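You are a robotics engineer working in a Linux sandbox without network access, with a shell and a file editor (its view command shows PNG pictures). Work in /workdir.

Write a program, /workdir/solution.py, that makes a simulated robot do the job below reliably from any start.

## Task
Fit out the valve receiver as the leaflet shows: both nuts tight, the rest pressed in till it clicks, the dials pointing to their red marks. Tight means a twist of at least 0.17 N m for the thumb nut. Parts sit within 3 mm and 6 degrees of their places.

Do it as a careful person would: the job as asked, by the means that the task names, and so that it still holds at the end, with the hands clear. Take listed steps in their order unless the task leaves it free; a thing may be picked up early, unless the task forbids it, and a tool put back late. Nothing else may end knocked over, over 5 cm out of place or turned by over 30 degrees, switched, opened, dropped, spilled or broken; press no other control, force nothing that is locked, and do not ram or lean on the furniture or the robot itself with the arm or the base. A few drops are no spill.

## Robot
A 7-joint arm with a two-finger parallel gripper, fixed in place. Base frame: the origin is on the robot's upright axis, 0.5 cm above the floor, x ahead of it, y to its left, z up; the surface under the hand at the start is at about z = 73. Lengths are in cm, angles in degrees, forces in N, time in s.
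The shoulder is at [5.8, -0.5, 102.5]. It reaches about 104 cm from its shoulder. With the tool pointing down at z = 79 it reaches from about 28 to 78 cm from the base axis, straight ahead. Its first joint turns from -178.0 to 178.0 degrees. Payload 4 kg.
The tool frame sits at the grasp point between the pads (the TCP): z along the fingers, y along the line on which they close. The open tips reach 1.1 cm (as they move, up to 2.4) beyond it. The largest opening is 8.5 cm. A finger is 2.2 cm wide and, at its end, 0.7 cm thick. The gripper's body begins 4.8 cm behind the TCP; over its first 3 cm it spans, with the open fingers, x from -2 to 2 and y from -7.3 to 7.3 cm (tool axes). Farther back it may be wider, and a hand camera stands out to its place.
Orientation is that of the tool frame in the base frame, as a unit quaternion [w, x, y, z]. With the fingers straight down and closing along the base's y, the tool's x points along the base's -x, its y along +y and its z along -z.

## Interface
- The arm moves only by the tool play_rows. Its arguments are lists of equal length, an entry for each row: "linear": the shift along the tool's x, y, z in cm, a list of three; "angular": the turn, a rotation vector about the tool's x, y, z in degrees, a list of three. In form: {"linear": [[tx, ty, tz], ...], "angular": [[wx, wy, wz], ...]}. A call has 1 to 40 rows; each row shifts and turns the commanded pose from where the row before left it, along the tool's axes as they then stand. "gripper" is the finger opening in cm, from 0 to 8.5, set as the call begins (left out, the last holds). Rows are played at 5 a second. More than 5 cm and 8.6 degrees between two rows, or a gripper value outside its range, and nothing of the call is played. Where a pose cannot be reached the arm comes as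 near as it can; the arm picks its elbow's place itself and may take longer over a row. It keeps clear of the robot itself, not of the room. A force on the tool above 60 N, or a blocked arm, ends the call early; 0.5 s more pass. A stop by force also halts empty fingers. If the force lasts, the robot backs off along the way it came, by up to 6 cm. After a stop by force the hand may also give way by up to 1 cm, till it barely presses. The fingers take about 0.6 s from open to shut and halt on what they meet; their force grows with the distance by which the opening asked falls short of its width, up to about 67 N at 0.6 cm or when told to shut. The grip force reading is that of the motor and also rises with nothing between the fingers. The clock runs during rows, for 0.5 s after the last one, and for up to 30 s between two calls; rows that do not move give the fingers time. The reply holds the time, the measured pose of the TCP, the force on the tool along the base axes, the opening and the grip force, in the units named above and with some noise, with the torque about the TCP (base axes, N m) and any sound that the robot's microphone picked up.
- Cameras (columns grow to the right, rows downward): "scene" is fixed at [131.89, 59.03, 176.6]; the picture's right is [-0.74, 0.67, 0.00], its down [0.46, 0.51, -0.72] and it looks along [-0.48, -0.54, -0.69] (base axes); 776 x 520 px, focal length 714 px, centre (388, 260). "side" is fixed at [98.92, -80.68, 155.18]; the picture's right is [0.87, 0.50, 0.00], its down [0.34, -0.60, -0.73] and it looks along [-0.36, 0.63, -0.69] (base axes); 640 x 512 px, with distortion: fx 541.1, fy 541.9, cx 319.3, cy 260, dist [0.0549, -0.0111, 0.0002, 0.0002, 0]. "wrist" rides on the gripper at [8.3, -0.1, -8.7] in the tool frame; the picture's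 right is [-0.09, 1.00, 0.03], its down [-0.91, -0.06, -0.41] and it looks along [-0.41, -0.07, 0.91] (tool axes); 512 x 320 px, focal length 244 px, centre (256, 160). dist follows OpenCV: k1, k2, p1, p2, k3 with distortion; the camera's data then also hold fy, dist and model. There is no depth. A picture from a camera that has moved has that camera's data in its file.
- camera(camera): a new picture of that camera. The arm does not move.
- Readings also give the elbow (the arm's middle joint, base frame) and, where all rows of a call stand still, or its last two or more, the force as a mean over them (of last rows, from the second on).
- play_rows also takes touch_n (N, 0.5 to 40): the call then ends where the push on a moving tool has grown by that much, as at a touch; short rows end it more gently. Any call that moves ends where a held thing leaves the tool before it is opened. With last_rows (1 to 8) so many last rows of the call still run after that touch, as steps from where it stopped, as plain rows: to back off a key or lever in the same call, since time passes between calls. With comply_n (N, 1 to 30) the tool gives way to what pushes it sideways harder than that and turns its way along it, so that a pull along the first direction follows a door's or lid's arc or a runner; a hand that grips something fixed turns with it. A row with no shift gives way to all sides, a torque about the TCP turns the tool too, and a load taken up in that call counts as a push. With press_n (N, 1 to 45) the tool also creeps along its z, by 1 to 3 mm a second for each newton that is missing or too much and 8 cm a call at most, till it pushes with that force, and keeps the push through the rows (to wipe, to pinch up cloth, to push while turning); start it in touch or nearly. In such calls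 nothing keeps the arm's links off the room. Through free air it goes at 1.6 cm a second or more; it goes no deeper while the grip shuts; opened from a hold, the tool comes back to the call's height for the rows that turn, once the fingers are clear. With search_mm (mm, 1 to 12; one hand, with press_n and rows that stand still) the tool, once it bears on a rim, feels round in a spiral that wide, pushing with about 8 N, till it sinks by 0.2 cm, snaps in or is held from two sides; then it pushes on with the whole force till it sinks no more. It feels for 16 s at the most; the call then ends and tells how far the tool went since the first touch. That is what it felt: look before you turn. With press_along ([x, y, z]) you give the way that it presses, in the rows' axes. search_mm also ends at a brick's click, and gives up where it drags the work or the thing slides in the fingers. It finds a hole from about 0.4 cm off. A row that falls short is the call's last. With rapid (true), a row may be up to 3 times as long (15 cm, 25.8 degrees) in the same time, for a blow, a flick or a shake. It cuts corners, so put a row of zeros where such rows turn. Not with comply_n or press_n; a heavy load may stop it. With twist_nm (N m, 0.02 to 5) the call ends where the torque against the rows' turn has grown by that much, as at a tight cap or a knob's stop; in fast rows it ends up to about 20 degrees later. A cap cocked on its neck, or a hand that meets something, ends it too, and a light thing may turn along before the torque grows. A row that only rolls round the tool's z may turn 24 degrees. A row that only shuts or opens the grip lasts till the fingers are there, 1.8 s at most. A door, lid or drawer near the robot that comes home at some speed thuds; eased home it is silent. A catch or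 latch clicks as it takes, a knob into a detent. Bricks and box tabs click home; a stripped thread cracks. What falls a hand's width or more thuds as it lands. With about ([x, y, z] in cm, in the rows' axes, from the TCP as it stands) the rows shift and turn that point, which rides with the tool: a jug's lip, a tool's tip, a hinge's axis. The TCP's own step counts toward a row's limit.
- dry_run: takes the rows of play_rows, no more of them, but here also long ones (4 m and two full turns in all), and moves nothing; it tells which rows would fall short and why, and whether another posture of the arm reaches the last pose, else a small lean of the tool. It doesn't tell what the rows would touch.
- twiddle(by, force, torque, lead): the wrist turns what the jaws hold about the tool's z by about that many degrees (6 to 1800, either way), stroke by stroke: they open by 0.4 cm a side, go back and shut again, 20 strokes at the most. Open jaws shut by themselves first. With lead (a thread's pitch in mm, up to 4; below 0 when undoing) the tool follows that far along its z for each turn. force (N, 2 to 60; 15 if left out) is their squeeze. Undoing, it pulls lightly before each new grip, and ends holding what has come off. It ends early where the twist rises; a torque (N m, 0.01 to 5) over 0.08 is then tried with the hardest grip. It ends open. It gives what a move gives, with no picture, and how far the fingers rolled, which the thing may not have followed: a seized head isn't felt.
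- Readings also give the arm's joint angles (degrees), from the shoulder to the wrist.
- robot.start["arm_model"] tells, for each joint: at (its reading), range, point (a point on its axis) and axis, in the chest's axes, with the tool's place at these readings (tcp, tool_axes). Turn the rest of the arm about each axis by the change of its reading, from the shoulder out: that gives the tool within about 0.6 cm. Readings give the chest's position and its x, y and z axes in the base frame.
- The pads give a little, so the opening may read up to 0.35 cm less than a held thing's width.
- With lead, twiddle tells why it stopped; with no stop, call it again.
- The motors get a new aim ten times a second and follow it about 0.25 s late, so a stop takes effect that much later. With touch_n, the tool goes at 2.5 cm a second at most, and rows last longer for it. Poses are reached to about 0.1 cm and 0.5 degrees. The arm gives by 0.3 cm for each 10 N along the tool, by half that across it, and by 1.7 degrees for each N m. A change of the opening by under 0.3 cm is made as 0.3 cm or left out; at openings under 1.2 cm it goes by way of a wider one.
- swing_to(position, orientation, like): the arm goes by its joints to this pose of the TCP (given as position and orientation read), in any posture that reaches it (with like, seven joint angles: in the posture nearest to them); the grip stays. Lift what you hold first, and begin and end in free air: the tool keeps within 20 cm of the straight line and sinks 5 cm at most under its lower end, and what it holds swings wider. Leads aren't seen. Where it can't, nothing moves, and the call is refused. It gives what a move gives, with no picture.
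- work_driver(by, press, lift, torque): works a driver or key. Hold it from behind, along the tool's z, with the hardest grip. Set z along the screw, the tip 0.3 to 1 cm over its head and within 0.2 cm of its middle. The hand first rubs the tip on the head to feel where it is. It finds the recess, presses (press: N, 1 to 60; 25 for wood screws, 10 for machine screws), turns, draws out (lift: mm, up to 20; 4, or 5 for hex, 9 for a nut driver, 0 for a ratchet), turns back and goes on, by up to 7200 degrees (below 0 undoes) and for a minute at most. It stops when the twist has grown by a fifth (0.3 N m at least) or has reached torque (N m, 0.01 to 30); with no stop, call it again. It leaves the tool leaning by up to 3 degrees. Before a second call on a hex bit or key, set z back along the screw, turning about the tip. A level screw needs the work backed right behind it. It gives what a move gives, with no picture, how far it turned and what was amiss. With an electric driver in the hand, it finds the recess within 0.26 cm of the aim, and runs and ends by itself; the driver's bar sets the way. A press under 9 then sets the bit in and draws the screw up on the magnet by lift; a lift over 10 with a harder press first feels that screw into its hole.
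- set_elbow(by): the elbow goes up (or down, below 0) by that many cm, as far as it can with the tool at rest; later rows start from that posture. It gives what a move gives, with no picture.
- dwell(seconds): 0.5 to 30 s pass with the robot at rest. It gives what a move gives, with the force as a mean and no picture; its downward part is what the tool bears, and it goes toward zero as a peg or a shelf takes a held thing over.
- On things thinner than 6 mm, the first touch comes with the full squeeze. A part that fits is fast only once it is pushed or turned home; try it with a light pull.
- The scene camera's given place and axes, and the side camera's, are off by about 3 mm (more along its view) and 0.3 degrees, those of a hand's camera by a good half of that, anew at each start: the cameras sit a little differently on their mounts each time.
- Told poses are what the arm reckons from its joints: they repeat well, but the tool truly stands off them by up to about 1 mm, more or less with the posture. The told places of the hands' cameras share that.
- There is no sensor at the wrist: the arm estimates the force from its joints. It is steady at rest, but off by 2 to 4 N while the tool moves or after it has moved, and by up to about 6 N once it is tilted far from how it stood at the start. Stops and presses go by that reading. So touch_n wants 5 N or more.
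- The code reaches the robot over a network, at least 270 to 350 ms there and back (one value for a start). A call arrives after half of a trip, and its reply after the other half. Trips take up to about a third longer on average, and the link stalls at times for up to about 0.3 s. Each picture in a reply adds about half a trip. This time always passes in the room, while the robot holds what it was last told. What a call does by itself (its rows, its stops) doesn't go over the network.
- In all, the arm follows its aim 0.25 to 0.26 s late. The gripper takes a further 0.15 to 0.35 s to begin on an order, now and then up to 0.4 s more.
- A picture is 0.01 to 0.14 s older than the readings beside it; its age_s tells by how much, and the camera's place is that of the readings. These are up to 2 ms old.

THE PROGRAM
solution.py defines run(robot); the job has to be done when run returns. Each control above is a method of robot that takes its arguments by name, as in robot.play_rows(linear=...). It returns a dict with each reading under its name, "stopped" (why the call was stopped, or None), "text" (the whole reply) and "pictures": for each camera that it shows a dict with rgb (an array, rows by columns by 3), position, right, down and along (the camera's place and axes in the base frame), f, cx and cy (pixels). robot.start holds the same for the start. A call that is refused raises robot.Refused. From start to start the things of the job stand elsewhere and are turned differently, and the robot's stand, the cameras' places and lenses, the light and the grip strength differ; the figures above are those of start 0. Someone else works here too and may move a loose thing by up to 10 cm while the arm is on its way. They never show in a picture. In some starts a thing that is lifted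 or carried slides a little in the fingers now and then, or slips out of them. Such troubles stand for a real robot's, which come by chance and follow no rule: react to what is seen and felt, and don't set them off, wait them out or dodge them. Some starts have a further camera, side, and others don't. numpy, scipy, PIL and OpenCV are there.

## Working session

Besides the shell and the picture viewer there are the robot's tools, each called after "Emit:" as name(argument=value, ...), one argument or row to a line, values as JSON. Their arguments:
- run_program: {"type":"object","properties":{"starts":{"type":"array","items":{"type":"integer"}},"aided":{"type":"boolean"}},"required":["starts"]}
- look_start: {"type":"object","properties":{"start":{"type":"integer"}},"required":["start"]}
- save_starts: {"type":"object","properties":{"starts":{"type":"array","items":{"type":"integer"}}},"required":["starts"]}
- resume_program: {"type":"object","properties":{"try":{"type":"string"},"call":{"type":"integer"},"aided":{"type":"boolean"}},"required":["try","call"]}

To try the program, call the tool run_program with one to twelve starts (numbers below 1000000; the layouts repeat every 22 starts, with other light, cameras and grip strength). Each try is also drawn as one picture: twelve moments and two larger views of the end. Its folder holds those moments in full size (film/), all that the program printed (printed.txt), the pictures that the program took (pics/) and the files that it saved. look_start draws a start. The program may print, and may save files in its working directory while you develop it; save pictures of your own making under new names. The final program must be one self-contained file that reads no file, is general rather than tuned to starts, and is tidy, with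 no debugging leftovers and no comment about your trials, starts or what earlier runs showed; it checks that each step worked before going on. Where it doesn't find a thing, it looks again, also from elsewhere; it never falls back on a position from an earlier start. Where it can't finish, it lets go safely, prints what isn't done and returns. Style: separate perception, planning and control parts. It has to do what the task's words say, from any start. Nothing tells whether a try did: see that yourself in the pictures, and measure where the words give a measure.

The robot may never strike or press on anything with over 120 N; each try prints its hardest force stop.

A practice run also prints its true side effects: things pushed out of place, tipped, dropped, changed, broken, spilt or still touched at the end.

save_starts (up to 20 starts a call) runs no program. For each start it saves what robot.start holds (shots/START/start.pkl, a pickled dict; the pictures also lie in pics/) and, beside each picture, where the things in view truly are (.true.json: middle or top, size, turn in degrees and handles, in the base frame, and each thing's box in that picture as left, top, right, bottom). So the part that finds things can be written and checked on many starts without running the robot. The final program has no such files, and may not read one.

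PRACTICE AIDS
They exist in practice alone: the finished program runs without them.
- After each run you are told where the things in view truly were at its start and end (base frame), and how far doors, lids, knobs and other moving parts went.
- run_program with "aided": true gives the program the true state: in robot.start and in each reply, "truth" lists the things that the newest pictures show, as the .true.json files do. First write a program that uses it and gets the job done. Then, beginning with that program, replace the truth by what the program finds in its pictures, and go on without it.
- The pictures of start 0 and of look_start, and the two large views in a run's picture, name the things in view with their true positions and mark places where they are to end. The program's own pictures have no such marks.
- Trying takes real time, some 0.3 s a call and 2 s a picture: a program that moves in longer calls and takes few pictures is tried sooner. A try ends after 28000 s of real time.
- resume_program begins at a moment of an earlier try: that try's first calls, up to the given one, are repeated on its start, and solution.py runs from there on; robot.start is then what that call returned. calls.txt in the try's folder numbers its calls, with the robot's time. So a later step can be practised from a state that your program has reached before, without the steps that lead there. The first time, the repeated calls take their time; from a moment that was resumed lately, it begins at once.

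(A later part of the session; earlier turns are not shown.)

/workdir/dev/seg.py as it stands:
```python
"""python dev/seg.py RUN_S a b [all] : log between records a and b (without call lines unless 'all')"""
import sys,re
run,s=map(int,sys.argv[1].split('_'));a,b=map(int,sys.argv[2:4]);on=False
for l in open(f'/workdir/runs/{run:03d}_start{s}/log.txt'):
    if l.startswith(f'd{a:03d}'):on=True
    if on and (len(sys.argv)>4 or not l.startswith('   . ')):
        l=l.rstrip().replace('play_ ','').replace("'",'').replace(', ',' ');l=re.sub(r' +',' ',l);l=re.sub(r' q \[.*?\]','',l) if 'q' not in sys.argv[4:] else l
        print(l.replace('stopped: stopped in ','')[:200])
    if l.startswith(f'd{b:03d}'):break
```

Emit:
run_program(
  starts=[22,23,24,25,26,28,35,36,37,39,51,53],
  aided=true,
)

```text
start 22: the program ran to its end; ended at 2496 s after 1126 calls; force stops 0; side effects: none; picture: runs/021_start22/film.png
truly, at the start (base frame, cm): receiver cabinet middle [72.7, -12.7, 77.3], turned -1.0 degrees; iron transformer middle [44.2, 14.6, 75.8], turned 85.0 degrees; red valve middle [44.5, -52.6, 74.6], turned 164.0 degrees; gold valve middle [76.1, -47.6, 74.6], turned -7.0 degrees; silver valve middle [45.3, -31.8, 75.4], turned 171.0 degrees; green tuning coil middle [56.8, -45.0, 77.6], turned 90.0 degrees; orange tuning coil middle [58.9, -31.3, 74.5], turned 77.0 degrees; plug-in condenser middle [60.0, -48.1, 74.5], turned -62.0 degrees; plug-in condenser middle [46.6, -44.4, 74.5], turned 161.0 degrees; tuning dial middle [63.9, -0.8, 74.9], turned -63.0 degrees; tuning dial middle [64.2, 21.4, 74.9], turned -78.0 degrees; pilot light middle [46.4, -37.1, 74.5], turned -5.0 degrees; thumb nut middle [54.3, -2.2, 74.7], turned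 46.0 degrees; thumb nut middle [58.4, 12.4, 74.7], turned 175.0 degrees; loudspeaker horn middle [53.9, 5.8, 77.0], turned 79.0 degrees; receiver leaflet middle [34.2, -14.1, 86.3], turned 90.0 degrees
truly, at the end (base frame, cm): receiver cabinet middle [73.1, -12.8, 77.2], turned -1.0 degrees; iron transformer middle [85.2, -13.0, 80.7], turned -1.0 degrees; red valve middle [68.1, -7.9, 83.7], turned 179.0 degrees; gold valve middle [73.5, -7.8, 83.5], turned -1.0 degrees; silver valve middle [79.0, -8.0, 83.3], turned 89.0 degrees; green tuning coil middle [62.0, -6.7, 83.4], turned -1.0 degrees; orange tuning coil middle [62.0, -10.7, 82.8], turned 0.0 degrees; plug-in condenser middle [70.6, -12.2, 81.2], turned -1.0 degrees; plug-in condenser middle [76.1, -12.2, 81.0], turned -1.0 degrees; tuning dial middle [68.1, -17.1, 80.6], turned 0.0 degrees; tuning dial middle [75.0, -17.2, 80.3], turned 0.0 degrees; pilot light middle [80.3, -17.2, 81.0], turned 144.0 degrees; thumb nut middle [85.0, -17.9, 79.9], turned 91.0 degrees; thumb nut middle [85.2, -8.0, 79.9], turned 157.0 degrees; loudspeaker horn middle [61.6, -17.6, 85.6], turned 0.0 degrees; teal project board middle [56.7, -14.0, 75.5], turned 90.0 degrees

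start 23: the program ran to its end; ended at 2693 s after 1158 calls; force stops 0; side effects: none; picture: runs/021_start23/film.png
truly, at the start (base frame, cm): receiver cabinet middle [60.9, 4.2, 78.5], turned 83.0 degrees; iron transformer middle [54.4, 34.4, 77.0], turned 95.0 degrees; red valve middle [41.8, -30.4, 75.8], turned -122.0 degrees; gold valve middle [66.8, -31.1, 75.8], turned 111.0 degrees; silver valve middle [47.9, -16.2, 76.6], turned -88.0 degrees; green tuning coil middle [54.9, -25.0, 78.7], turned 83.0 degrees; orange tuning coil middle [65.8, -15.5, 75.7], turned 141.0 degrees; plug-in condenser middle [65.4, -23.5, 75.7], turned -55.0 degrees; plug-in condenser middle [57.0, -28.9, 75.7], turned 133.0 degrees; tuning dial middle [68.4, 22.0, 76.1], turned 110.0 degrees; tuning dial middle [69.4, 38.9, 75.8], turned -26.0 degrees; pilot light middle [66.4, -19.6, 75.7], turned 85.0 degrees; thumb nut middle [51.0, 15.7, 75.9], turned -94.0 degrees; thumb nut middle [62.0, 29.5, 75.9], turned 176.0 degrees; loudspeaker horn middle [53.2, 25.4, 78.3], turned 26.0 degrees; receiver leaflet middle [35.8, 6.1, 87.6], turned 83.0 degrees
truly, at the end (base frame, cm): receiver cabinet middle [61.6, 4.3, 78.5], turned 83.0 degrees; iron transformer middle [62.8, 15.6, 82.3], turned 84.0 degrees; red valve middle [56.3, -0.3, 84.5], turned -97.0 degrees; gold valve middle [56.9, 4.8, 84.5], turned 83.0 degrees; silver valve middle [57.5, 10.0, 84.5], turned 173.0 degrees; green tuning coil middle [54.7, -5.9, 84.0], turned -97.0 degrees; orange tuning coil middle [58.5, -6.3, 83.4], turned 84.0 degrees; plug-in condenser middle [61.3, 7.0, 82.2], turned 85.0 degrees; plug-in condenser middle [60.7, 1.8, 82.2], turned 83.0 degrees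; tuning dial middle [65.9, 5.5, 81.6], turned 83.0 degrees; tuning dial middle [65.2, -1.0, 81.6], turned 83.0 degrees; pilot light middle [66.5, 10.6, 82.3], turned -38.0 degrees; thumb nut middle [67.6, 15.0, 81.5], turned -104.0 degrees; thumb nut middle [58.2, 16.1, 81.5], turned -99.0 degrees; loudspeaker horn middle [65.0, -7.5, 86.0], turned 83.0 degrees; teal project board middle [58.7, 4.5, 76.6], turned 83.0 degrees

start 24: the program ran to its end; ended at 2081 s after 938 calls; force stops 0; side effects: none; picture: runs/021_start24/film.png
truly, at the start (base frame, cm): receiver cabinet middle [70.9, -8.3, 77.7], turned -14.0 degrees; iron transformer middle [41.7, 24.0, 75.4], turned 174.0 degrees; red valve middle [52.4, -45.2, 75.3], turned 173.0 degrees; gold valve middle [46.1, -46.7, 75.2], turned -40.0 degrees; silver valve middle [48.9, -27.4, 78.5], turned 90.0 degrees; green tuning coil middle [55.8, -39.2, 78.0], turned 90.0 degrees; orange tuning coil middle [59.5, -28.0, 74.9], turned -165.0 degrees; plug-in condenser middle [60.4, -37.4, 74.9], turned 125.0 degrees; plug-in condenser middle [62.5, 26.7, 74.9], turned 29.0 degrees; tuning dial middle [66.8, 10.9, 75.2], turned -75.0 degrees; tuning dial middle [62.5, 21.7, 75.2], turned 46.0 degrees; pilot light middle [59.2, -44.8, 74.1], turned -50.0 degrees; thumb nut middle [58.9, 8.7, 75.1], turned -81.0 degrees; thumb nut middle [66.5, -35.9, 75.1], turned -92.0 degrees; loudspeaker horn middle [51.0, 6.3, 77.4], turned 1.0 degrees; receiver leaflet middle [33.1, -8.4, 86.7], turned 90.0 degrees
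truly, at the end (base frame, cm): receiver cabinet middle [71.2, -8.3, 77.6], turned -16.0 degrees; iron transformer middle [82.7, -11.6, 81.1], turned 164.0 degrees; red valve middle [67.7, -2.3, 84.1], turned 164.0 degrees; gold valve middle [72.7, -3.6, 83.8], turned 164.0 degrees; silver valve middle [78.0, -5.1, 83.6], turned 164.0 degrees; green tuning coil middle [62.0, 0.4, 83.7], turned -16.0 degrees; orange tuning coil middle [61.0, -3.4, 83.1], turned 164.0 degrees; plug-in condenser middle [68.9, -7.0, 81.6], turned -15.0 degrees; plug-in condenser middle [74.1, -8.5, 81.4], turned 164.0 degrees; tuning dial middle [65.3, -11.1, 81.0], turned -15.0 degrees; tuning dial middle [71.9, -13.0, 80.8], turned -15.0 degrees; pilot light middle [77.0, -14.4, 81.3], turned 177.0 degrees; thumb nut middle [83.9, -6.8, 80.3], turned 103.0 degrees; thumb nut middle [81.3, -16.2, 80.4], turned 104.0 degrees; loudspeaker horn middle [58.9, -9.9, 85.9], turned -16.0 degrees; teal project board middle [55.7, -8.4, 75.8], turned 90.0 degrees

start 25: the program ran to its end; ended at 2138 s after 924 calls; force stops 0; side effects: none; picture: runs/021_start25/film.png
truly, at the start (base frame, cm): receiver cabinet middle [67.5, -9.5, 77.8], turned 43.0 degrees; iron transformer middle [50.2, 21.6, 76.3], turned -73.0 degrees; red valve middle [52.8, -50.6, 75.1], turned -111.0 degrees; gold valve middle [63.3, -34.2, 75.8], turned -56.0 degrees; silver valve middle [53.9, -28.8, 78.5], turned 96.0 degrees; green tuning coil middle [61.8, -39.7, 78.0], turned 96.0 degrees; orange tuning coil middle [71.2, -25.9, 75.0], turned -113.0 degrees; plug-in condenser middle [72.1, -37.4, 74.9], turned -43.0 degrees; plug-in condenser middle [51.8, -39.8, 74.9],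 turned 139.0 degrees; tuning dial middle [69.3, 10.8, 75.1], turned -72.0 degrees; tuning dial middle [64.6, 19.3, 75.3], turned 106.0 degrees; pilot light middle [58.6, -41.7, 75.0], turned -176.0 degrees; thumb nut middle [66.0, 25.8, 75.1], turned 57.0 degrees; thumb nut middle [32.4, 14.0, 74.3], turned 79.0 degrees; loudspeaker horn middle [49.8, 11.0, 79.8], turned -174.0 degrees; receiver leaflet middle [35.8, -10.1, 86.7], turned 95.0 degrees
truly, at the end (base frame, cm): receiver cabinet middle [67.7, -9.5, 77.8], turned 41.0 degrees; iron transformer middle [76.3, -1.9, 81.6], turned 41.0 degrees; red valve middle [60.7, -9.4, 83.9], turned -49.0 degrees; gold valve middle [64.5, -5.9, 83.9], turned 131.0 degrees; silver valve middle [68.6, -2.4, 83.9], turned -49.0 degrees; green tuning coil middle [55.5, -12.5, 83.4], turned 41.0 degrees; orange tuning coil middle [58.1, -15.4, 82.8], turned 42.0 degrees; plug-in condenser middle [65.3, -10.8, 81.6], turned 41.0 degrees; plug-in condenser middle [69.4, -7.3, 81.6], turned 41.0 degrees; tuning dial middle [71.8, -11.5, 80.9], turned 41.0 degrees; tuning dial middle [66.8, -16.0, 80.9], turned 42.0 degrees; pilot light middle [75.7, -8.1, 81.7], turned 63.0 degrees; thumb nut middle [73.2, 1.7, 80.9], turned 151.0 degrees; thumb nut middle [79.6, -5.5, 80.9], turned 133.0 degrees; loudspeaker horn middle [62.2, -20.7, 85.5], turned 42.0 degrees; teal project board middle [58.9, -9.6, 75.9], turned 96.0 degrees

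start 26: the program ran to its end; ended at 2209 s after 926 calls; force stops 0; side effects: none; picture: runs/021_start26/film.png
truly, at the start (base frame, cm): receiver cabinet middle [62.6, 41.1, 78.6], turned -174.0 degrees; iron transformer middle [26.9, 53.7, 77.2], turned 25.0 degrees; red valve middle [61.1, 3.5, 76.3], turned -84.0 degrees; gold valve middle [80.7, 11.1, 76.0], turned -54.0 degrees; silver valve middle [58.0, 16.4, 79.3], turned 129.0 degrees; green tuning coil middle [70.1, 11.8, 78.8], turned -51.0 degrees; orange tuning coil middle [69.3, 21.9, 76.4], turned 120.0 degrees; plug-in condenser middle [72.1, 26.2, 75.8], turned -33.0 degrees; plug-in condenser middle [73.7, 5.4, 75.1], turned 41.0 degrees; tuning dial middle [47.7, 52.0, 76.2], turned -57.0 degrees; tuning dial middle [34.0, 68.5, 75.5], turned 94.0 degrees; pilot light middle [77.2, 21.5, 75.6], turned 13.0 degrees; thumb nut middle [41.1, 47.4, 76.0], turned 128.0 degrees; thumb nut middle [19.8, 44.3, 75.3], turned 5.0 degrees; loudspeaker horn middle [37.7, 43.0, 78.3], turned 11.0 degrees; receiver leaflet middle [34.1, 20.4, 87.7], turned 129.0 degrees
truly, at the end (base frame, cm): receiver cabinet middle [63.2, 41.5, 78.5], turned -173.0 degrees; iron transformer middle [52.3, 40.3, 82.7], turned 7.0 degrees; red valve middle [69.1, 37.7, 84.4], turned -173.0 degrees; gold valve middle [64.0, 37.1, 84.6], turned 97.0 degrees; silver valve middle [58.9, 36.5, 84.8], turned -83.0 degrees; green tuning coil middle [74.8, 37.5, 83.7], turned 8.0 degrees; orange tuning coil middle [74.3, 41.2, 83.1], turned -175.0 degrees; plug-in condenser middle [60.8, 40.7, 82.3], turned -171.0 degrees; plug-in condenser middle [66.0, 41.4, 82.1], turned -173.0 degrees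; tuning dial middle [67.6, 46.3, 81.3], turned -174.0 degrees; tuning dial middle [61.1, 45.5, 81.5], turned -172.0 degrees; pilot light middle [56.2, 44.9, 82.4], turned 83.0 degrees; thumb nut middle [51.6, 44.8, 81.8], turned -45.0 degrees; thumb nut middle [52.8, 35.6, 82.0], turned 29.0 degrees; loudspeaker horn middle [74.0, 47.8, 85.5], turned -173.0 degrees; teal project board middle [51.7, 34.6, 76.8], turned 129.0 degrees

start 28: the program ran to its end; ended at 4201 s after 2155 calls; force stops 0; side effects: wireless orange coil on the floor; picture: runs/021_start28/film.png
truly, at the start (base frame, cm): receiver cabinet middle [45.2, 47.0, 78.2], turned 136.0 degrees; iron transformer middle [20.8, 61.7, 76.8], turned 150.0 degrees; red valve middle [58.1, 31.4, 78.9], turned 36.0 degrees; gold valve middle [58.2, 9.3, 75.6], turned -143.0 degrees; silver valve middle [52.4, 27.0, 78.9], turned -129.0 degrees; green tuning coil middle [65.1, 24.2, 78.4], turned 138.0 degrees; orange tuning coil middle [69.9, 19.3, 75.1], turned -129.0 degrees; plug-in condenser middle [52.9, 22.2, 75.5], turned -10.0 degrees; plug-in condenser middle [74.0, 32.3, 75.2], turned 129.0 degrees; tuning dial middle [34.8, 61.6, 75.8], turned 150.0 degrees; tuning dial middle [15.9, 76.9, 75.1], turned -150.0 degrees; pilot light middle [62.1, 35.4, 76.6], turned 130.0 degrees; thumb nut middle [29.8, 44.6, 75.6], turned 116.0 degrees; thumb nut middle [27.9, 60.5, 75.6], turned -149.0 degrees; loudspeaker horn middle [23.8, 52.9, 80.1], turned -132.0 degrees; receiver leaflet middle [28.3, 27.3, 87.3], turned 138.0 degrees
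truly, at the end (base frame, cm): receiver cabinet middle [45.4, 47.1, 78.2], turned 136.0 degrees; iron transformer middle [37.4, 54.8, 81.9], turned 136.0 degrees; red valve middle [58.2, 31.5, 78.9], turned 36.0 degrees; gold valve middle [58.2, 9.3, 75.6], turned -143.0 degrees; silver valve middle [52.4, 27.1, 78.9], turned -129.0 degrees; green tuning coil middle [49.3, 35.6, 83.6], turned 136.0 degrees; orange tuning coil middle [41.6, 128.0, 1.3], turned -127.0 degrees; plug-in condenser middle [46.9, 44.9, 81.9], turned 136.0 degrees; plug-in condenser middle [43.1, 48.5, 81.9], turned 136.0 degrees; tuning dial middle [47.0, 51.2, 81.2], turned 136.0 degrees; tuning dial middle [51.7, 46.7, 81.2], turned 136.0 degrees; pilot light middle [43.4, 54.7, 82.0], turned -32.0 degrees; thumb nut middle [40.6, 58.2, 81.2], turned -58.0 degrees; thumb nut middle [34.1, 51.5, 81.2], turned -180.0 degrees; loudspeaker horn middle [23.9, 53.0, 80.1], turned -132.0 degrees; teal project board middle [43.6, 44.0, 76.4], turned 138.0 degrees
CAPPED 9

start 35: the program ran to its end; ended at 1981 s after 874 calls; force stops 0; side effects: none; picture: runs/021_start35/film.png
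truly, at the start (base frame, cm): receiver cabinet middle [48.9, 47.8, 77.4], turned 39.0 degrees; iron transformer middle [18.2, 55.5, 75.9], turned 126.0 degrees; red valve middle [67.3, 17.2, 78.1], turned 139.0 degrees; gold valve middle [59.0, 19.4, 75.5], turned -163.0 degrees; silver valve middle [72.8, 28.8, 75.5], turned -11.0 degrees; green tuning coil middle [70.7, 23.1, 77.6], turned 139.0 degrees; orange tuning coil middle [72.6, 14.4, 74.2], turned -109.0 degrees; plug-in condenser middle [66.3, 32.4, 74.6], turned -41.0 degrees; plug-in condenser middle [76.3, 33.5, 74.5], turned 139.0 degrees; tuning dial middle [43.1, 64.0, 74.6], turned -162.0 degrees; tuning dial middle [29.8, 66.9, 74.9], turned -46.0 degrees; pilot light middle [79.1, 21.0, 73.8], turned -52.0 degrees; thumb nut middle [36.1, 56.3, 74.8], turned -81.0 degrees; thumb nut middle [23.4, 70.3, 74.0], turned -51.0 degrees; loudspeaker horn middle [27.4, 51.2, 79.4], turned -131.0 degrees; receiver leaflet middle [33.2, 25.5, 86.4], turned 139.0 degrees
truly, at the end (base frame, cm): receiver cabinet middle [48.8, 47.7, 77.4], turned 39.0 degrees; iron transformer middle [57.7, 55.0, 81.2], turned 39.0 degrees; red valve middle [41.8, 48.1, 83.5], turned -141.0 degrees; gold valve middle [45.8, 51.4, 83.5], turned -51.0 degrees; silver valve middle [49.8, 54.8, 83.5], turned -141.0 degrees; green tuning coil middle [36.6, 45.1, 82.9], turned 39.0 degrees; orange tuning coil middle [39.1, 42.2, 82.5], turned -141.0 degrees; plug-in condenser middle [46.4, 46.5, 81.1], turned 39.0 degrees; plug-in condenser middle [50.5, 49.9, 81.1], turned -141.0 degrees; tuning dial middle [52.8, 45.6, 80.5], turned 40.0 degrees; tuning dial middle [47.6, 41.4, 80.5], turned 40.0 degrees; pilot light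 middle [56.8, 48.9, 81.2], turned -83.0 degrees; thumb nut middle [60.6, 51.3, 80.5], turned -57.0 degrees; thumb nut middle [54.6, 58.7, 80.5], turned 103.0 degrees; loudspeaker horn middle [43.1, 36.9, 85.0], turned 41.0 degrees; receiver leaflet middle [33.2, 25.5, 86.4], turned 139.0 degrees

start 36: the program ran to its end; ended at 1830 s after 825 calls; force stops 0; side effects: none; picture: runs/021_start36/film.png
truly, at the start (base frame, cm): receiver cabinet middle [52.0, 36.8, 78.0], turned -131.0 degrees; iron transformer middle [75.8, 22.4, 76.5], turned -52.0 degrees; red valve middle [26.5, 67.5, 75.3], turned -53.0 degrees; gold valve middle [38.0, 68.9, 76.1], turned -7.0 degrees; silver valve middle [41.0, 60.7, 76.1], turned -22.0 degrees; green tuning coil middle [31.0, 62.5, 78.2], turned -45.0 degrees; orange tuning coil middle [17.7, 60.5, 74.5], turned -104.0 degrees; plug-in condenser middle [26.0, 53.0, 75.2], turned -37.0 degrees; plug-in condenser middle [28.1, 49.9, 75.2], turned 152.0 degrees; tuning dial middle [60.8, 24.1, 75.6], turned 108.0 degrees; tuning dial middle [76.5, 9.6, 74.8], turned -106.0 degrees; pilot light middle [24.7, 56.2, 75.2], turned 117.0 degrees; thumb nut middle [64.3, 11.2, 74.9], turned -49.0 degrees; thumb nut middle [71.2, 24.9, 75.4], turned 57.0 degrees; loudspeaker horn middle [71.0, 32.2, 79.9], turned 45.0 degrees; teal project board middle [51.7, 41.9, 76.1], turned -45.0 degrees
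truly, at the end (base frame, cm): receiver cabinet middle [51.9, 36.9, 78.0], turned -131.0 degrees; iron transformer middle [44.5, 28.7, 81.7], turned 48.0 degrees; red valve middle [58.8, 37.7, 83.9], turned -131.0 degrees; gold valve middle [55.4, 33.9, 83.9], turned -41.0 degrees; silver valve middle [52.1, 30.2, 83.9], turned -132.0 degrees; green tuning coil middle [63.2, 41.3, 83.4], turned -132.0 degrees; orange tuning coil middle [60.4, 43.8, 82.8], turned 47.0 degrees; plug-in condenser middle [50.6, 34.6, 81.6], turned -131.0 degrees; plug-in condenser middle [54.1, 38.5, 81.6], turned -132.0 degrees; tuning dial middle [47.8, 38.4, 81.0], turned -132.0 degrees; tuning dial middle [52.1, 43.2, 81.0], turned -131.0 degrees; pilot light middle [44.5, 34.6, 81.7], turned 171.0 degrees; thumb nut middle [41.1, 31.7, 81.0], turned -11.0 degrees; thumb nut middle [48.0, 25.5, 81.0], turned 89.0 degrees; loudspeaker horn middle [55.8, 48.3, 85.4], turned -131.0 degrees; receiver leaflet middle [67.6, 58.0, 87.1], turned -45.0 degrees

start 37: the program ran to its end; ended at 4204 s after 1633 calls; force stops 0; side effects: wireless silver valve is still touched; picture: runs/021_start37/film.png
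truly, at the start (base frame, cm): receiver cabinet middle [61.1, 28.8, 78.1], turned 21.0 degrees; iron transformer middle [38.0, 47.8, 76.6], turned -44.0 degrees; red valve middle [69.1, -1.9, 76.2], turned 58.0 degrees; gold valve middle [67.8, 4.3, 78.8], turned -51.0 degrees; silver valve middle [63.8, 7.6, 78.8], turned 43.0 degrees; green tuning coil middle [76.0, 4.5, 78.3], turned -52.0 degrees; orange tuning coil middle [70.6, 7.7, 75.4], turned -51.0 degrees; plug-in condenser middle [75.9, 10.1, 75.3], turned -73.0 degrees; plug-in condenser middle [80.0, 21.6, 74.6], turned -22.0 degrees; tuning dial middle [52.4, 45.3, 75.7], turned -176.0 degrees; tuning dial middle [37.3, 61.2, 75.0], turned -165.0 degrees; pilot light middle [83.5, 10.3, 75.4], turned 8.0 degrees; thumb nut middle [50.9, 50.5, 75.5], turned 27.0 degrees; thumb nut middle [46.5, 53.6, 75.5], turned -91.0 degrees; loudspeaker horn middle [39.4, 39.0, 80.0], turned -141.0 degrees; receiver leaflet middle [41.1, 11.9, 87.2], turned 130.0 degrees
truly, at the end (base frame, cm): receiver cabinet middle [64.7, 30.7, 78.1], turned 19.0 degrees; iron transformer middle [75.2, 34.4, 81.8], turned 19.0 degrees; red valve middle [58.4, 33.4, 84.0], turned -161.0 degrees; gold valve middle [63.2, 35.1, 84.0], turned 109.0 degrees; silver valve middle [67.3, 36.5, 84.9], turned 29.0 degrees; green tuning coil middle [52.7, 32.4, 83.5], turned -161.0 degrees; orange tuning coil middle [53.9, 28.9, 82.9], turned -160.0 degrees; plug-in condenser middle [67.0, 32.1, 81.7], turned 19.0 degrees; plug-in condenser middle [62.1, 30.4, 81.7], turned 19.0 degrees; tuning dial middle [67.6, 27.5, 81.1], turned 19.0 degrees; tuning dial middle [61.5, 25.3, 81.1], turned 17.0 degrees; pilot light middle [72.3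, 29.1, 81.8], turned -172.0 degrees; thumb nut middle [76.7, 30.1, 81.1], turned -39.0 degrees; thumb nut middle [73.7, 38.8, 81.1], turned 74.0 degrees; loudspeaker horn middle [41.5, 39.6, 80.0], turned -140.0 degrees; teal project board middle [59.8, 28.1, 76.3], turned 130.0 degrees
CAPPED 12

start 39: the program ran to its end; ended at 3052 s after 1304 calls; force stops 1, the hardest at 60 N; side effects: none; picture: runs/021_start39/film.png
truly, at the start (base frame, cm): receiver cabinet middle [65.2, -23.4, 78.6], turned -173.0 degrees; iron transformer middle [48.0, 12.9, 77.1], turned 65.0 degrees; red valve middle [43.9, -55.3, 76.2], turned -141.0 degrees; gold valve middle [45.6, -43.8, 79.3], turned -95.0 degrees; silver valve middle [39.6, -44.8, 76.3], turned 83.0 degrees; green tuning coil middle [51.6, -49.4, 78.7], turned 85.0 degrees; orange tuning coil middle [39.3, -55.4, 75.1], turned -110.0 degrees; plug-in condenser middle [62.2, -51.3, 75.8], turned 178.0 degrees; plug-in condenser middle [56.5, -41.9, 75.8], turned 97.0 degrees; tuning dial middle [68.1, -8.4, 75.8], turned 56.0 degrees; tuning dial middle [62.3, 15.2, 75.4], turned -142.0 degrees; pilot light middle [57.6, -57.4, 75.1], turned -59.0 degrees; thumb nut middle [60.3, -9.5, 76.0], turned -95.0 degrees; thumb nut middle [58.6, 1.3, 76.0], turned -29.0 degrees; loudspeaker horn middle [49.5, 0.7, 80.5], turned 175.0 degrees; receiver leaflet middle [31.8, -18.3, 87.7], turned 85.0 degrees
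truly, at the end (base frame, cm): receiver cabinet middle [66.0, -23.5, 78.5], turned -175.0 degrees; iron transformer middle [55.2, -24.5, 82.7], turned -175.0 degrees; red valve middle [71.8, -27.7, 84.1], turned -175.0 degrees; gold valve middle [66.6, -28.2, 84.4], turned -175.0 degrees; silver valve middle [61.6, -28.6, 84.6], turned -175.0 degrees; green tuning coil middle [77.4, -28.2, 83.3], turned -175.0 degrees; orange tuning coil middle [77.1, -24.5, 82.8], turned 5.0 degrees; plug-in condenser middle [63.7, -24.3, 82.2], turned 6.0 degrees; plug-in condenser middle [68.8, -23.9, 82.0], turned 5.0 degrees; tuning dial middle [64.2, -19.6, 81.6], turned -176.0 degrees; tuning dial middle [70.6, -19.1, 81.3], turned -175.0 degrees; pilot light middle [59.2, -20.1, 82.6], turned -5.0 degrees; thumb nut middle [54.7, -19.9, 82.0], turned 76.0 degrees; thumb nut middle [55.5, -29.1, 81.9], turned 117.0 degrees; loudspeaker horn middle [77.0, -18.0, 85.4], turned -175.0 degrees; teal project board middle [54.3, -20.4, 76.7], turned 85.0 degrees

start 51: the program ran to its end; ended at 2472 s after 1014 calls; force stops 0; side effects: none; picture: runs/021_start51/film.png
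truly, at the start (base frame, cm): receiver cabinet middle [49.6, 18.9, 78.3], turned 39.0 degrees; iron transformer middle [65.9, -10.1, 76.8], turned 90.0 degrees; red valve middle [64.2, 37.7, 76.4], turned -55.0 degrees; gold valve middle [59.7, 40.5, 76.4], turned -4.0 degrees; silver valve middle [87.4, 49.9, 75.6], turned -6.0 degrees; green tuning coil middle [62.2, 51.4, 78.5], turned -89.0 degrees; orange tuning coil middle [49.5, 46.0, 75.2], turned 52.0 degrees; plug-in condenser middle [66.8, 58.0, 74.6], turned 14.0 degrees; plug-in condenser middle [63.8, 45.4, 75.4], turned -153.0 degrees; tuning dial middle [54.8, 1.4, 75.8], turned 138.0 degrees; tuning dial middle [53.6, -6.8, 75.8], turned 66.0 degrees; pilot light middle [48.3, 55.1, 74.7], turned -149.0 degrees; thumb nut middle [71.1, 14.5, 75.6], turned 137.0 degrees; thumb nut middle [76.8, -5.0, 74.8], turned -109.0 degrees; loudspeaker horn middle [63.5, -3.2, 77.9], turned -89.0 degrees; teal project board middle [62.5, 20.9, 76.4], turned -89.0 degrees
truly, at the end (base frame, cm): receiver cabinet middle [49.2, 19.1, 78.2], turned 37.0 degrees; iron transformer middle [58.2, 26.1, 82.5], turned 37.0 degrees; red valve middle [41.9, 19.7, 84.1], turned 127.0 degrees; gold valve middle [45.9, 23.0, 84.3], turned -143.0 degrees; silver valve middle [87.3, 46.7, 75.6], turned -9.0 degrees; green tuning coil middle [36.5, 17.0, 83.3], turned -144.0 degrees; orange tuning coil middle [38.9, 13.9, 82.8], turned 37.0 degrees; plug-in condenser middle [50.8, 21.2, 82.1], turned -143.0 degrees; plug-in condenser middle [46.5, 17.9, 81.9], turned -143.0 degrees; tuning dial middle [47.6, 12.7, 81.3], turned 37.0 degrees; tuning dial middle [53.0, 16.8, 81.5], turned 38.0 degrees; pilot light middle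 [57.1, 19.9, 82.5], turned -16.0 degrees; thumb nut middle [61.2, 22.3, 81.8], turned -36.0 degrees; thumb nut middle [55.4, 30.0, 81.6], turned -31.0 degrees; loudspeaker horn middle [42.5, 8.2, 85.7], turned 36.0 degrees; teal project board middle [62.7, 20.9, 76.4], turned -89.0 degrees
The silver valve is not done: there is no way to take it.

start 53: the program ran to its end; ended at 2526 s after 1094 calls; force stops 0; side effects: none; picture: runs/021_start53/film.png
truly, at the start (base frame, cm): receiver cabinet middle [58.2, 42.6, 77.3], turned 31.0 degrees; iron transformer middle [33.4, 56.0, 75.8], turned -51.0 degrees; red valve middle [92.7, 22.3, 74.6], turned 121.0 degrees; gold valve middle [64.2, 10.5, 78.1], turned 128.0 degrees; silver valve middle [57.5, 10.7, 75.2], turned -140.0 degrees; green tuning coil middle [72.8, 10.6, 77.5], turned 128.0 degrees; orange tuning coil middle [60.2, 5.6, 74.1], turned 91.0 degrees; plug-in condenser middle [68.9, 20.2, 74.4], turned 31.0 degrees; plug-in condenser middle [78.3, 7.9, 74.0], turned 129.0 degrees; tuning dial middle [45.5, 56.2, 74.8], turned -162.0 degrees; tuning dial middle [35.7, 67.3, 74.4], turned -138.0 degrees; pilot light middle [63.6, -4.3, 73.7], turned 41.0 degrees; thumb nut middle [39.3, 53.2, 74.6], turned -151.0 degrees; thumb nut middle [29.7, 61.7, 73.8], turned 165.0 degrees; loudspeaker horn middle [34.9, 47.1, 79.3], turned -142.0 degrees; receiver leaflet middle [36.1, 20.6, 86.2], turned 128.0 degrees
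truly, at the end (base frame, cm): receiver cabinet middle [58.6, 42.9, 77.3], turned 31.0 degrees; iron transformer middle [68.7, 48.9, 81.2], turned 31.0 degrees; red valve middle [51.6, 44.3, 83.5], turned -149.0 degrees; gold valve middle [56.1, 47.1, 83.5], turned -59.0 degrees; silver valve middle [60.8, 49.8, 83.5], turned 121.0 degrees; green tuning coil middle [46.0, 42.0, 83.0], turned -149.0 degrees; orange tuning coil middle [48.0, 38.7, 82.4], turned -148.0 degrees; plug-in condenser middle [56.0, 42.0, 81.1], turned 31.0 degrees; plug-in condenser middle [60.7, 44.8, 81.1], turned -149.0 degrees; tuning dial middle [56.5, 36.6, 80.4], turned 31.0 degrees; tuning dial middle [62.4, 40.1, 80.4], turned 32.0 degrees; pilot light middle [66.8, 42.9, 81.2], turned -27.0 degrees; thumb nut middle [66.1, 53.1, 80.4], turned 75.0 degrees; thumb nut middle [71.1, 44.8, 80.4], turned 118.0 degrees; loudspeaker horn middle [51.2, 32.7, 85.1], turned 31.0 degrees; receiver leaflet middle [36.0, 20.5, 86.2], turned 128.0 degrees
```

```bash
cd /workdir && cp -r src tmp/src_run021; python dev/brief.py 21_28 | cut -c1-300 | tail -n +6 | head -40
```

```text
thumb nut#1 c229 t478: d022 q0.76; direct 0.2/0; S0.1/1; P1; no[-0.05 -0.02 0.48]; d028
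thumb nut#2 c257 t536: d029 q0.90; !in seat [-0.09 -0.06 0.48]; stroke 1.9 150/0; NUT 18x sum 2282 last [(16, 0.35), (10, 0.43), (5, 0.54)]; d030
condenser#1 c369 t796: d031 q0.90; relay 4.5/0; L0.1;
condenser#2 c391 t850: d034 q0.96; direct 2.8/44; S2.0/45; P1; CLICK20; d039
condenser#1 c424 t922: d040 q0.94; relay 4.5/15; L0.4;
condenser#2 c447 t977: d043 q1.05; direct 2.9/44; S2.9/45; REFUSED; P1; CLICK30; d048
dial#1 c484 t1053: d049 q1.24; direct 2.2/33; S1.5/33; P1; CLICK40; d054
dial#2 c517 t1122: !dial error -1.5;
dial#1 c525 t1138: d056 q0.88; direct 0.1/0; S0.1/1; P1; CLICK40; d061
dial#2 c558 t1202: !dial error -1.1;
pilot light#1 c566 t1217: d063 q0.34; d064 q0.47; d065 lost; TROUBLE it is not where it seemed to be;
pilot light#2 c590 t1272: d066s q0.31; d067 q0.24; d068 lost; d069s lost; d070s q0.38; d071 q0.21; TROUBLE it is not where it seemed to be;
pilot light#3 c658 t1398: d072 q0.30; d073 lost; d074s q0.44; d075 lost; TROUBLE it is not where it seemed to be;
pilot light#4 c687 t1466: d076s lost; d077s q0.63; d078 q0.71; direct 0.1/0; S0.1/2; P1; CLICK; d083
orange coil#1 c754 t1598: d084 q1.21; relay 4.6/9; L0.0;
orange coil#2 c777 t1670: d087 q1.14; direct 3.4/47; S4.6/43; HEARD thud; HEARD thud, thud; TROUBLE it slipped out of the fingers;
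orange coil#3 c797 t1728: d090s lost; d091s lost; d092s q0.78; d093 lost; d094s lost; d095s q0.48; d096 lost; d097s lost; d098s lost; REFUSED; !swing by rows; REFUSED; !swing by rows; d099s q0.62; d100 lost; TROUBLE it is not where it seemed to be;
green coil#1 c1045 t2174: d101 q1.00; direct 0.0/0; S0.0/0; P1; CLICK20; d106
orange coil#4 c1078 t2254: d107s q0.23; d108 lost; d109s lost; d110s q0.52; d111 lost; d112s lost; d113s lost; REFUSED; !swing by rows; REFUSED; !swing by rows; REFUSED; !swing by rows; REFUSED; !swing by rows; REFUSED; !swing by rows; REFUSED; !swing by rows; !aim failed True; !aim failed True; d11
orange coil#7 c1249 t2551: d115s lost; d116s q0.53; d117 lost; d118s lost; d119s q0.54; d120 lost; d121s lost; d122s q0.46; d123 lost; TROUBLE it is not where it seemed to be;
orange coil#8 c1397 t2819: d124s q0.07; d125 lost; d126s q0.36; d127 lost; d128s lost; d129s lost; REFUSED; !swing by rows; REFUSED; !swing by rows; REFUSED; !swing by rows; REFUSED; !swing by rows; REFUSED; !swing by rows; REFUSED; !swing by rows; d130s q0.26; d131 lost; TROUBLE it is not where it 
orange coil#9 c1550 t3126: d132s lost; d133s lost; REFUSED; !swing by rows; REFUSED; !swing by rows; REFUSED; !swing by rows; REFUSED; !swing by rows; REFUSED; !swing by rows; REFUSED; !swing by rows; d134s q0.24; d135 q0.41; d136 lost; d137s lost; d138s q0.46; d139 lost; TROUBLE it is not where it 
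orange coil#10 c1726 t3448: d140s lost; d141s lost; REFUSED; !swing by rows; REFUSED; !swing by rows; REFUSED; !swing by rows; REFUSED; !swing by rows; REFUSED; !swing by rows; d142s q0.27; d143 lost; d144s lost; d145s lost; REFUSED; !swing by rows; REFUSED; !swing by rows; REFUSED; !swing by rows; 
orange coil#11 c2023 t4006: d151s lost; d152s lost; REFUSED; !swing by rows; REFUSED; !swing by rows; REFUSED; !swing by rows; REFUSED; !swing by rows; REFUSED; !swing by rows; REFUSED; !swing by rows; REFUSED; !swing by rows; REFUSED; !swing by rows; REFUSED; !swing by rows; REFUSED; !swing by rows
```

```bash
cd /workdir && python dev/brief.py 21_37 | cut -c1-330; python dev/brief.py 21_51 silver| cut -c1-300
```

```text
transformer#1 c47 t62: d002 q1.28; direct 0.3/12; S0.3/12; P1; CAB(-0.0 0.1 0.1 -0.0 s0.29); no[0.01 0.08 0.35]; d008
transformer#2 c77 t146: d009 q1.17; !in seat [-0.05 0.03 0.18];
thumb nut#1 c82 t153: d010 q0.61; direct 0.8/6; S0.8/8; P1; no[0.03 -0.03 0.63]; d016
thumb nut#2 c110 t206: d017 q0.65; !in seat [-0.05 -0.01 0.51]; stroke 2.8 120/12; NUT 22x sum 2292 last [(33, 0.38), (8, 0.35), (4, 0.45)]; d018
thumb nut#1 c243 t515: d019 q0.68; direct 0.7/7; S0.5/8; P1; no[0.02 0.07 0.63]; d025
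thumb nut#2 c271 t577: d026 q0.94; !in seat [0.07 -0.08 0.54]; stroke 2.6 135/12; NUT 20x sum 2294 last [(69, 0.39), (6, 0.52), (5, 0.55)]; d027
condenser#1 c393 t853: d028 q0.84; direct 3.2/37; S2.9/54; WANTED; HEARD thud; TROUBLE it slipped out of the fingers;
condenser#2 c411 t893: d031s q0.83; d032 q0.71; relay 3.9/14; L0.2;
condenser#3 c440 t973: d035 q0.76; direct 2.5/50; S1.8/40; P1; CLICK30; d040
condenser#1 c473 t1050: d041 q0.72; relay 5.7/0; L0.0;
condenser#2 c492 t1096: d044s q0.79; d045 q0.66; TROUBLE there is no way to take it;
condenser#5 c503 t1120: d046 q0.72; relay 6.5/0; L0.0;
condenser#6 c526 t1176: d049 q1.00; direct 2.8/53; S2.3/41; P1; CLICK40; d054
dial#1 c561 t1252: d055 q0.99; direct 0.1/0; S0.1/1; WANTED; TROUBLE it slipped out of the fingers;
dial#2 c580 t1295: d058s q0.87; d059 q0.87; direct 0.1/0; S0.1/1; P1; CLICK40; d064
dial#3 c619 t1385: !dial error -1.7;
dial#1 c626 t1396: d066 q1.00; direct 0.1/0; S0.6/0; P1; P1; P2(h-0.08 [-0.05 0.04 0.]); CLICK40; d072
dial#2 c668 t1488: !dial error -1.4;
pilot light#1 c674 t1498: d074 q0.73; relay 5.7/14; L0.4;
pilot light#2 c696 t1556: d077 q0.87; direct 2.2/52; S1.5/31; P1; CLICK20; d082
orange coil#1 c727 t1625: d083 q0.54; TROUBLE there is no way to take it;
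green coil#1 c735 t1643: d084 q0.84; direct 0.0/0; S0.0/1; P1; P1; P1; P1; P1; P1; P1; P1; P1; CLICK20; d090
orange coil#4 c789 t1802: d091 q0.57; relay 5.1/0; L0.0;
orange coil#5 c807 t1842: d094s q0.98; d095 q0.91; relay 5.0/15; L0.2;
orange coil#6 c835 t1918: d098 q0.78; direct 2.5/50; S1.9/41; P2(h0.15 [-0.25 0.05 0.]); CLICK20; d104
gold valve#1 c870 t2006: d105 q0.61; direct 0.6/12; S0.6/10; REFUSED; CAB(-0.1 -0.1 0.3 -0.2 s0.59); P2(h0.07 [-0.13 0.05 0.]); CLICK12; d111
red valve#1 c912 t2110: d112 q0.70; relay 3.7/8; L0.0;
red valve#2 c939 t2186: d115 q0.65; direct 2.4/55; S1.0/31; REFUSED; CAB(0.8 0.2 -0.5 -0.0 s0.37); P1; P1; P1; P1; P1; P1; P1; P1; P1; P1; P1; P1; P1; P1; CLICK40; CAB(-0.4 0.0 0.1 -0.1 s0.41); d121
silver valve#1 c1022 t2412: d122 q0.75; direct 0.6/0; S0.6/1; P1; P1; P1; P1; P1; P1; P1; P1; P1; P1; P1; P1; P1; P1; CAB(0.4 0.2 -0.1 -0.1 s0.39); S0.6/0; P1; P1; P1; P1; P1; P1; P1; P1; P1; P1; P1; P1; P1; P1; CAB(0.4 0.2 -0.1 0.0 s0.32); L0.0; P1; P1; P1; P1; P1; P1; P1; P1; P1; P1; P1; P1; P1; P1; L0.0; P1; P1; P1; P1; P1; P
silver valve#2 c1267 t3129: d137 q0.71; direct 0.6/12; S0.6/11; P1; P1; P1; P1; P1; P1; P1; P1; P1; P1; P1; P1; P1; P1; CAB(0.4 0.2 0.0 -0.1 s0.37); S2.2/11; REFUSED; P1; P1; P1; P1; P1; P1; P1; P1; P1; P1; P1; P1; P1; P1; CAB(0.4 0.3 -0.0 -0.1 s0.37); L0.0; P1; P1; P1; P1; P1; P1; P1; P1; P1; P1; P1; P1; P1; P1; L0.0; P1; P1; P
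silver valve#3 c1514 t3852: CAB(0.3 -0.0 -0.2 0.4 s0.35); d152 q0.72; direct 0.7/12; S0.7/12; P1; P1; P1; P1; P1; P1; P1; P1; P1; P1; P1; P1; P1; P1; CAB(0.6 0.3 0.0 -0.1 s0.4); S2.1/12; P1; P1; P1; P1; P1; P1; P1; P1; P1; P1; P1; P1; L0.1;
silver valve#1 c882 t2047: d116 q0.98; TROUBLE there is no way to take it;
silver valve#4 c892 t2072: d117 q0.82; !rake [0.35 -1.97 0.]; TROUBLE there is no way to take it;
silver valve#7 c909 t2127: d118 q0.94; !rake [0.35 -1.97 0.]; TROUBLE there is no way to take it;
silver valve#10 c928 t2187: d119 q0.83; !rake [-0.35 -1.97 0.]; TROUBLE there is no way to take it;
silver valve#13 c947 t2244: d120 q0.77; TROUBLE there is no way to take it;
silver valve#16 c959 t2275: d121 q0.78; TROUBLE there is no way to take it;
silver valve#19 c970 t2317: d122 q0.76; TROUBLE there is no way to take it;
```

```bash
cd /workdir && python dev/seg.py 21_37 122 127 all | cut -c1-260 | head -60
```

```text
d122_inspect_silvervalve q 0.75 true-est [ 0.07 -0.03 -0.06] tilt 0/0 yaw 43.0/-113
plan direct 0.6 lean 0.0 [0. 0. 1.04] 5.2 silver valve back 0.0
 . 1038 2459.1 {n: 2 d: [0.0 0.0 0.0] gripper: 5.2} p [63.64 17.13 84.89] F [-1.99 -0.35 -1.07] T [0.0 -0.19 0.46] g 5.14 0.0
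 . 1039 2462.4 swing {} p [64.0 7.69 90.46] F [0.1 1.4 -1.9] T [-0.23 0.1 0.16] g 5.14 0.2
 . 1040 2465.6 {n: 7 d: [0.05 -0.04 6.01] touch_n: 12} p [64.04 7.77 84.42] F [-0.3 1.4 1.0] T [-0.24 -0.07 0.48] g 5.14 0.1
hover shift [0.08 0.01 0. ]
d123_hover_silvervalve q 0.67 true-est [-0.01 -0.04 -0.06] tilt 0/0 yaw 43.0/-113
 . 1042 2468.7 {n: 8 d: [0.06 0.06 2.97] touch_n: 7} p [64.17 7.79 81.44] F [-0.2 1.7 -1.0] T [-0.24 -0.15 0.25] g 5.14 0.0
 . 1043 2470.6 {n: 2 d: [0.0 0.0 0.0] gripper: 0.0} p [64.16 7.8 81.46] F [-0.29 1.59 -0.91] T [-0.21 -0.15 0.25] g 3.33 34.6
width 3.33 for 3.4 arrived True
 . 1044 2472.8 {n: 7 d: [-0.01 0.01 -3.0] touch_n: 25} p [64.21 7.76 84.51] F [-0.7 0.7 -1.0] T [-0.23 -0.1 0.01] g 3.33 35.1
hold q 0.57 [0.04 0.01 0.02] [ 0.14 -0.12 -0. ] other 0.57 [0.01 0.01 0.07] [ 0.06 -0.1 0. ]
d124_lifted_silvervalve q 0.55 true-est [-0.07 -0.06 -0.04] tilt 0/0 yaw 43.0/-113
seating 0.6 lean 1.0
 . 1046 2475.0 {n: 2 d: [-0.0 0.01 -3.0]} p [64.19 7.72 87.44] F [-0.7 1.9 0.0] T [-0.21 -0.05 0.18] g 3.33 34.3
 . 1047 2478.4 swing {} p [64.67 35.41 95.3] F [0.3 1.3 -0.5] T [-0.11 0.01 0.24] g 3.33 35.2
 . 1048 2481.8 {n: 6 d: [0.13 0.06 5.95] touch_n: 12} p [64.79 35.38 89.33] F [-1.1 1.8 -0.5] T [-0.36 -0.06 0.36] g 3.33 34.9
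hold q 0.56 [ 0.05 -0.01 0. ] [ 0.32 -0.98 0. ] other 0.58 [0.03 0. 0.01] [ 0.23 -0.3 0.02]
cabinet [-0.15 -0.02 0.2 ] [ 1.13 -0.03 0.02] support 0.48 share 0.43
d125_seat_silvervalve q 0.48 true-est [-0.01 -0.03 -0.08] tilt 1/2 yaw 85.0/-71
 . 1050 2484.1 {n: 3 d: [-0.21 -0.09 1.07]} p [64.63 35.22 88.37] F [0.8 2.1 -2.5] T [-0.49 0.17 0.2] g 3.33 34.1
hold q 0.58 [ 0.06 -0. 0.01] [ 0.44 -0.85 -0. ] other 0.58 [ 0.09 -0. -0.06] [ 0.34 -0.9 0.02]
cabinet [ 0.02 -0.01 0.01] [ 0.16 -0.01 0.01] support 0.43 share 0.38
d126_seat_silvervalve q 0.45 true-est [-0. -0.01 -0.05] tilt 1/0 yaw 86.0/-71
 . 1052 2486.2 {n: 2 d: [-0.03 0.01 0.65]} p [64.64 35.21 87.65] F [-0.4 1.5 -1.8] T [-0.34 0.02 0.36] g 3.33 34.7
 . 1053 2489.3 {n: 14 d: [-0.03 -0.01 1.4] touch_n: 11} p [64.64 35.21 87.56] F [-1.0 1.4 -1.2] T [-0.31 -0.03 0.31] g 3.33 34.5 {row 12: the force on the tool changed by as much as was asked}
 . 1054 2493.8 {n: 18 d: [-0.09 -0.06 -0.0] press_n: 14} p [64.66 35.26 87.55] F [-2.23 1.08 13.61] T [-0.31 0.16 0.3] g 3.33 34.3
moment [ 0.01 0.12 -0.01] eased [0. 0. 0.]
poke [0. 0. 0.] [ 0. -0.04 0.09] [-0.05 -0. 0.08] elev 63
d127_stuck_silvervalve q 0.34 true-est [-0.06 -0.08 -0.07] tilt 1/0 yaw 85.0/-71
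```

```bash
cd /workdir && python dev/seg.py 21_28 87 90 all q | cut -c1-330 | head -40
```

```text
d087_inspect_orangecoil q 1.14 true-est [0.01 0.11 0.01] tilt 93/93 yaw 30.0/31
plan direct 3.4 lean 47.0 [-0.75 -0. 1.67] 5.8 orange coil back 0.0
 . 786 1691.0 {n: 2 d: [0.0 0.0 0.0] gripper: 5.8} p [64.02 13.39 80.73] F [0.36 -0.46 2.39] T [0.08 0.1 -0.13] g 5.76 0.0 q [9 44 1 91 -20 32 -144]
 . 787 1692.5 {n: 3 d: [-1.72 0.43 -5.73]} p [63.94 13.38 86.79] F [0.2 -0.2 0.0] T [0.08 0.07 -0.17] g 5.76 0.2 q [10 39 2 88 -16 39 -148]
 . 788 1707.0 swing {} p [65.93 13.11 88.48] F [0.4 -1.7 0.8] T [0.19 0.05 -0.07] g 5.76 0.1 q [-6 76 -4 20 -36 111 119]
 . 789 1711.6 {n: 9 d: [-6.6 0.17 6.06] touch_n: 12} p [66.05 13.1 79.57] F [0.7 -1.6 1.7] T [0.12 0.07 -0.1] g 5.76 0.0 q [-6 82 -4 23 -35 104 125]
hover shift [ 0.11 0.03 -0. ]
d088_hover_orangecoil q 1.06 true-est [-0.09 0.08 0.01] tilt 93/93 yaw 30.0/30
 . 791 1714.7 {n: 8 d: [-2.24 0.03 2.07] touch_n: 7} p [66.04 13.18 76.5] F [1.1 -1.0 0.6] T [0.07 0.25 0.0] g 5.76 0.1 q [-6 85 -3 22 -34 102 126]
 . 792 1716.8 {n: 2 d: [0.0 0.0 0.0] gripper: 0.0} p [66.05 13.17 76.54] F [1.11 -0.95 0.62] T [0.08 0.26 0.01] g 3.88 44.9 q [-6 85 -3 22 -34 102 126]
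width 3.88 for 4.0 arrived True
 . 793 1719.0 {n: 7 d: [2.2 -0.05 -2.04] touch_n: 25} p [66.03 13.09 79.51] F [1.7 -1.1 -1.5] T [0.27 0.39 -0.19] g 3.88 44.9 q [-6 82 -4 23 -34 104 125]
hold q 0.91 [-0.01 -0.01 -0. ] [ 1.61 -2.83 0.42] other 0.95 [ 0. -0.02 0.07] [2.08 1.4 0.94]
d089_lifted_orangecoil q 0.92 true-est [-0.11 0.12 -0.04] tilt 93/90 yaw 30.0/31
seating 4.6 lean 43.0
 . 795 1721.3 {n: 3 d: [4.4 -0.1 -4.07]} p [65.97 13.09 85.52] F [0.3 -1.4 -1.3] T [0.31 0.2 -0.21] g 3.88 44.6 q [-5 77 -1 23 -37 108 122]
 . 796 1727.2 swing {} p [68.46 44.82 100.79] F [1.8 -0.4 -0.2] T [0.0 -0.07 0.23] g 1.04 3.3 q [13 56 -2 69 -88 63 49] {stopped: the held thing left the tool heard: thud}
 . 797 1728.4 swing {} p [68.37 45.2 100.94] F [1.6 -1.3 -0.4] T [0.16 -0.03 -0.01] g 0.0 36.3 q [14 55 -3 71 -90 61 49] {heard: thud thud}
TROUBLE it slipped out of the fingers
== orange coil attempt 3 call 797 t 1728 cpu 126 wall 2298
 . 798 1731.5 swing {} p [66.94 40.56 90.64] F [2.4 -0.8 0.3] T [0.14 0.17 0.1] g 0.0 35.9 q [24 46 1 78 -52 33 70]
 . 799 1733.5 {n: 2 d: [0.0 0.0 0.0] gripper: 8.5} p [66.96 40.54 90.62] F [2.4 -0.89 0.27] T [0.15 0.18 0.12] g 8.48 0.0 q [24 46 1 78 -52 33 70]
 . 801 1737.5 swing {} p [57.87 45.35 91.3] F [2.1 -1.8 -1.1] T [0.33 0.08 -0.09] g 8.48 0.1 q [41 39 1 84 -2 25 106]
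 . 802 1739.5 {n: 4 d: [0.34 -1.56 2.56] touch_n: 12} p [57.88 45.22 88.2] F [1.3 -0.5 2.1] T [-0.05 0.29 -0.03] g 8.48 0.1 q [41 42 1 86 -1 21 105]
d090_search_orangecoil not found
```

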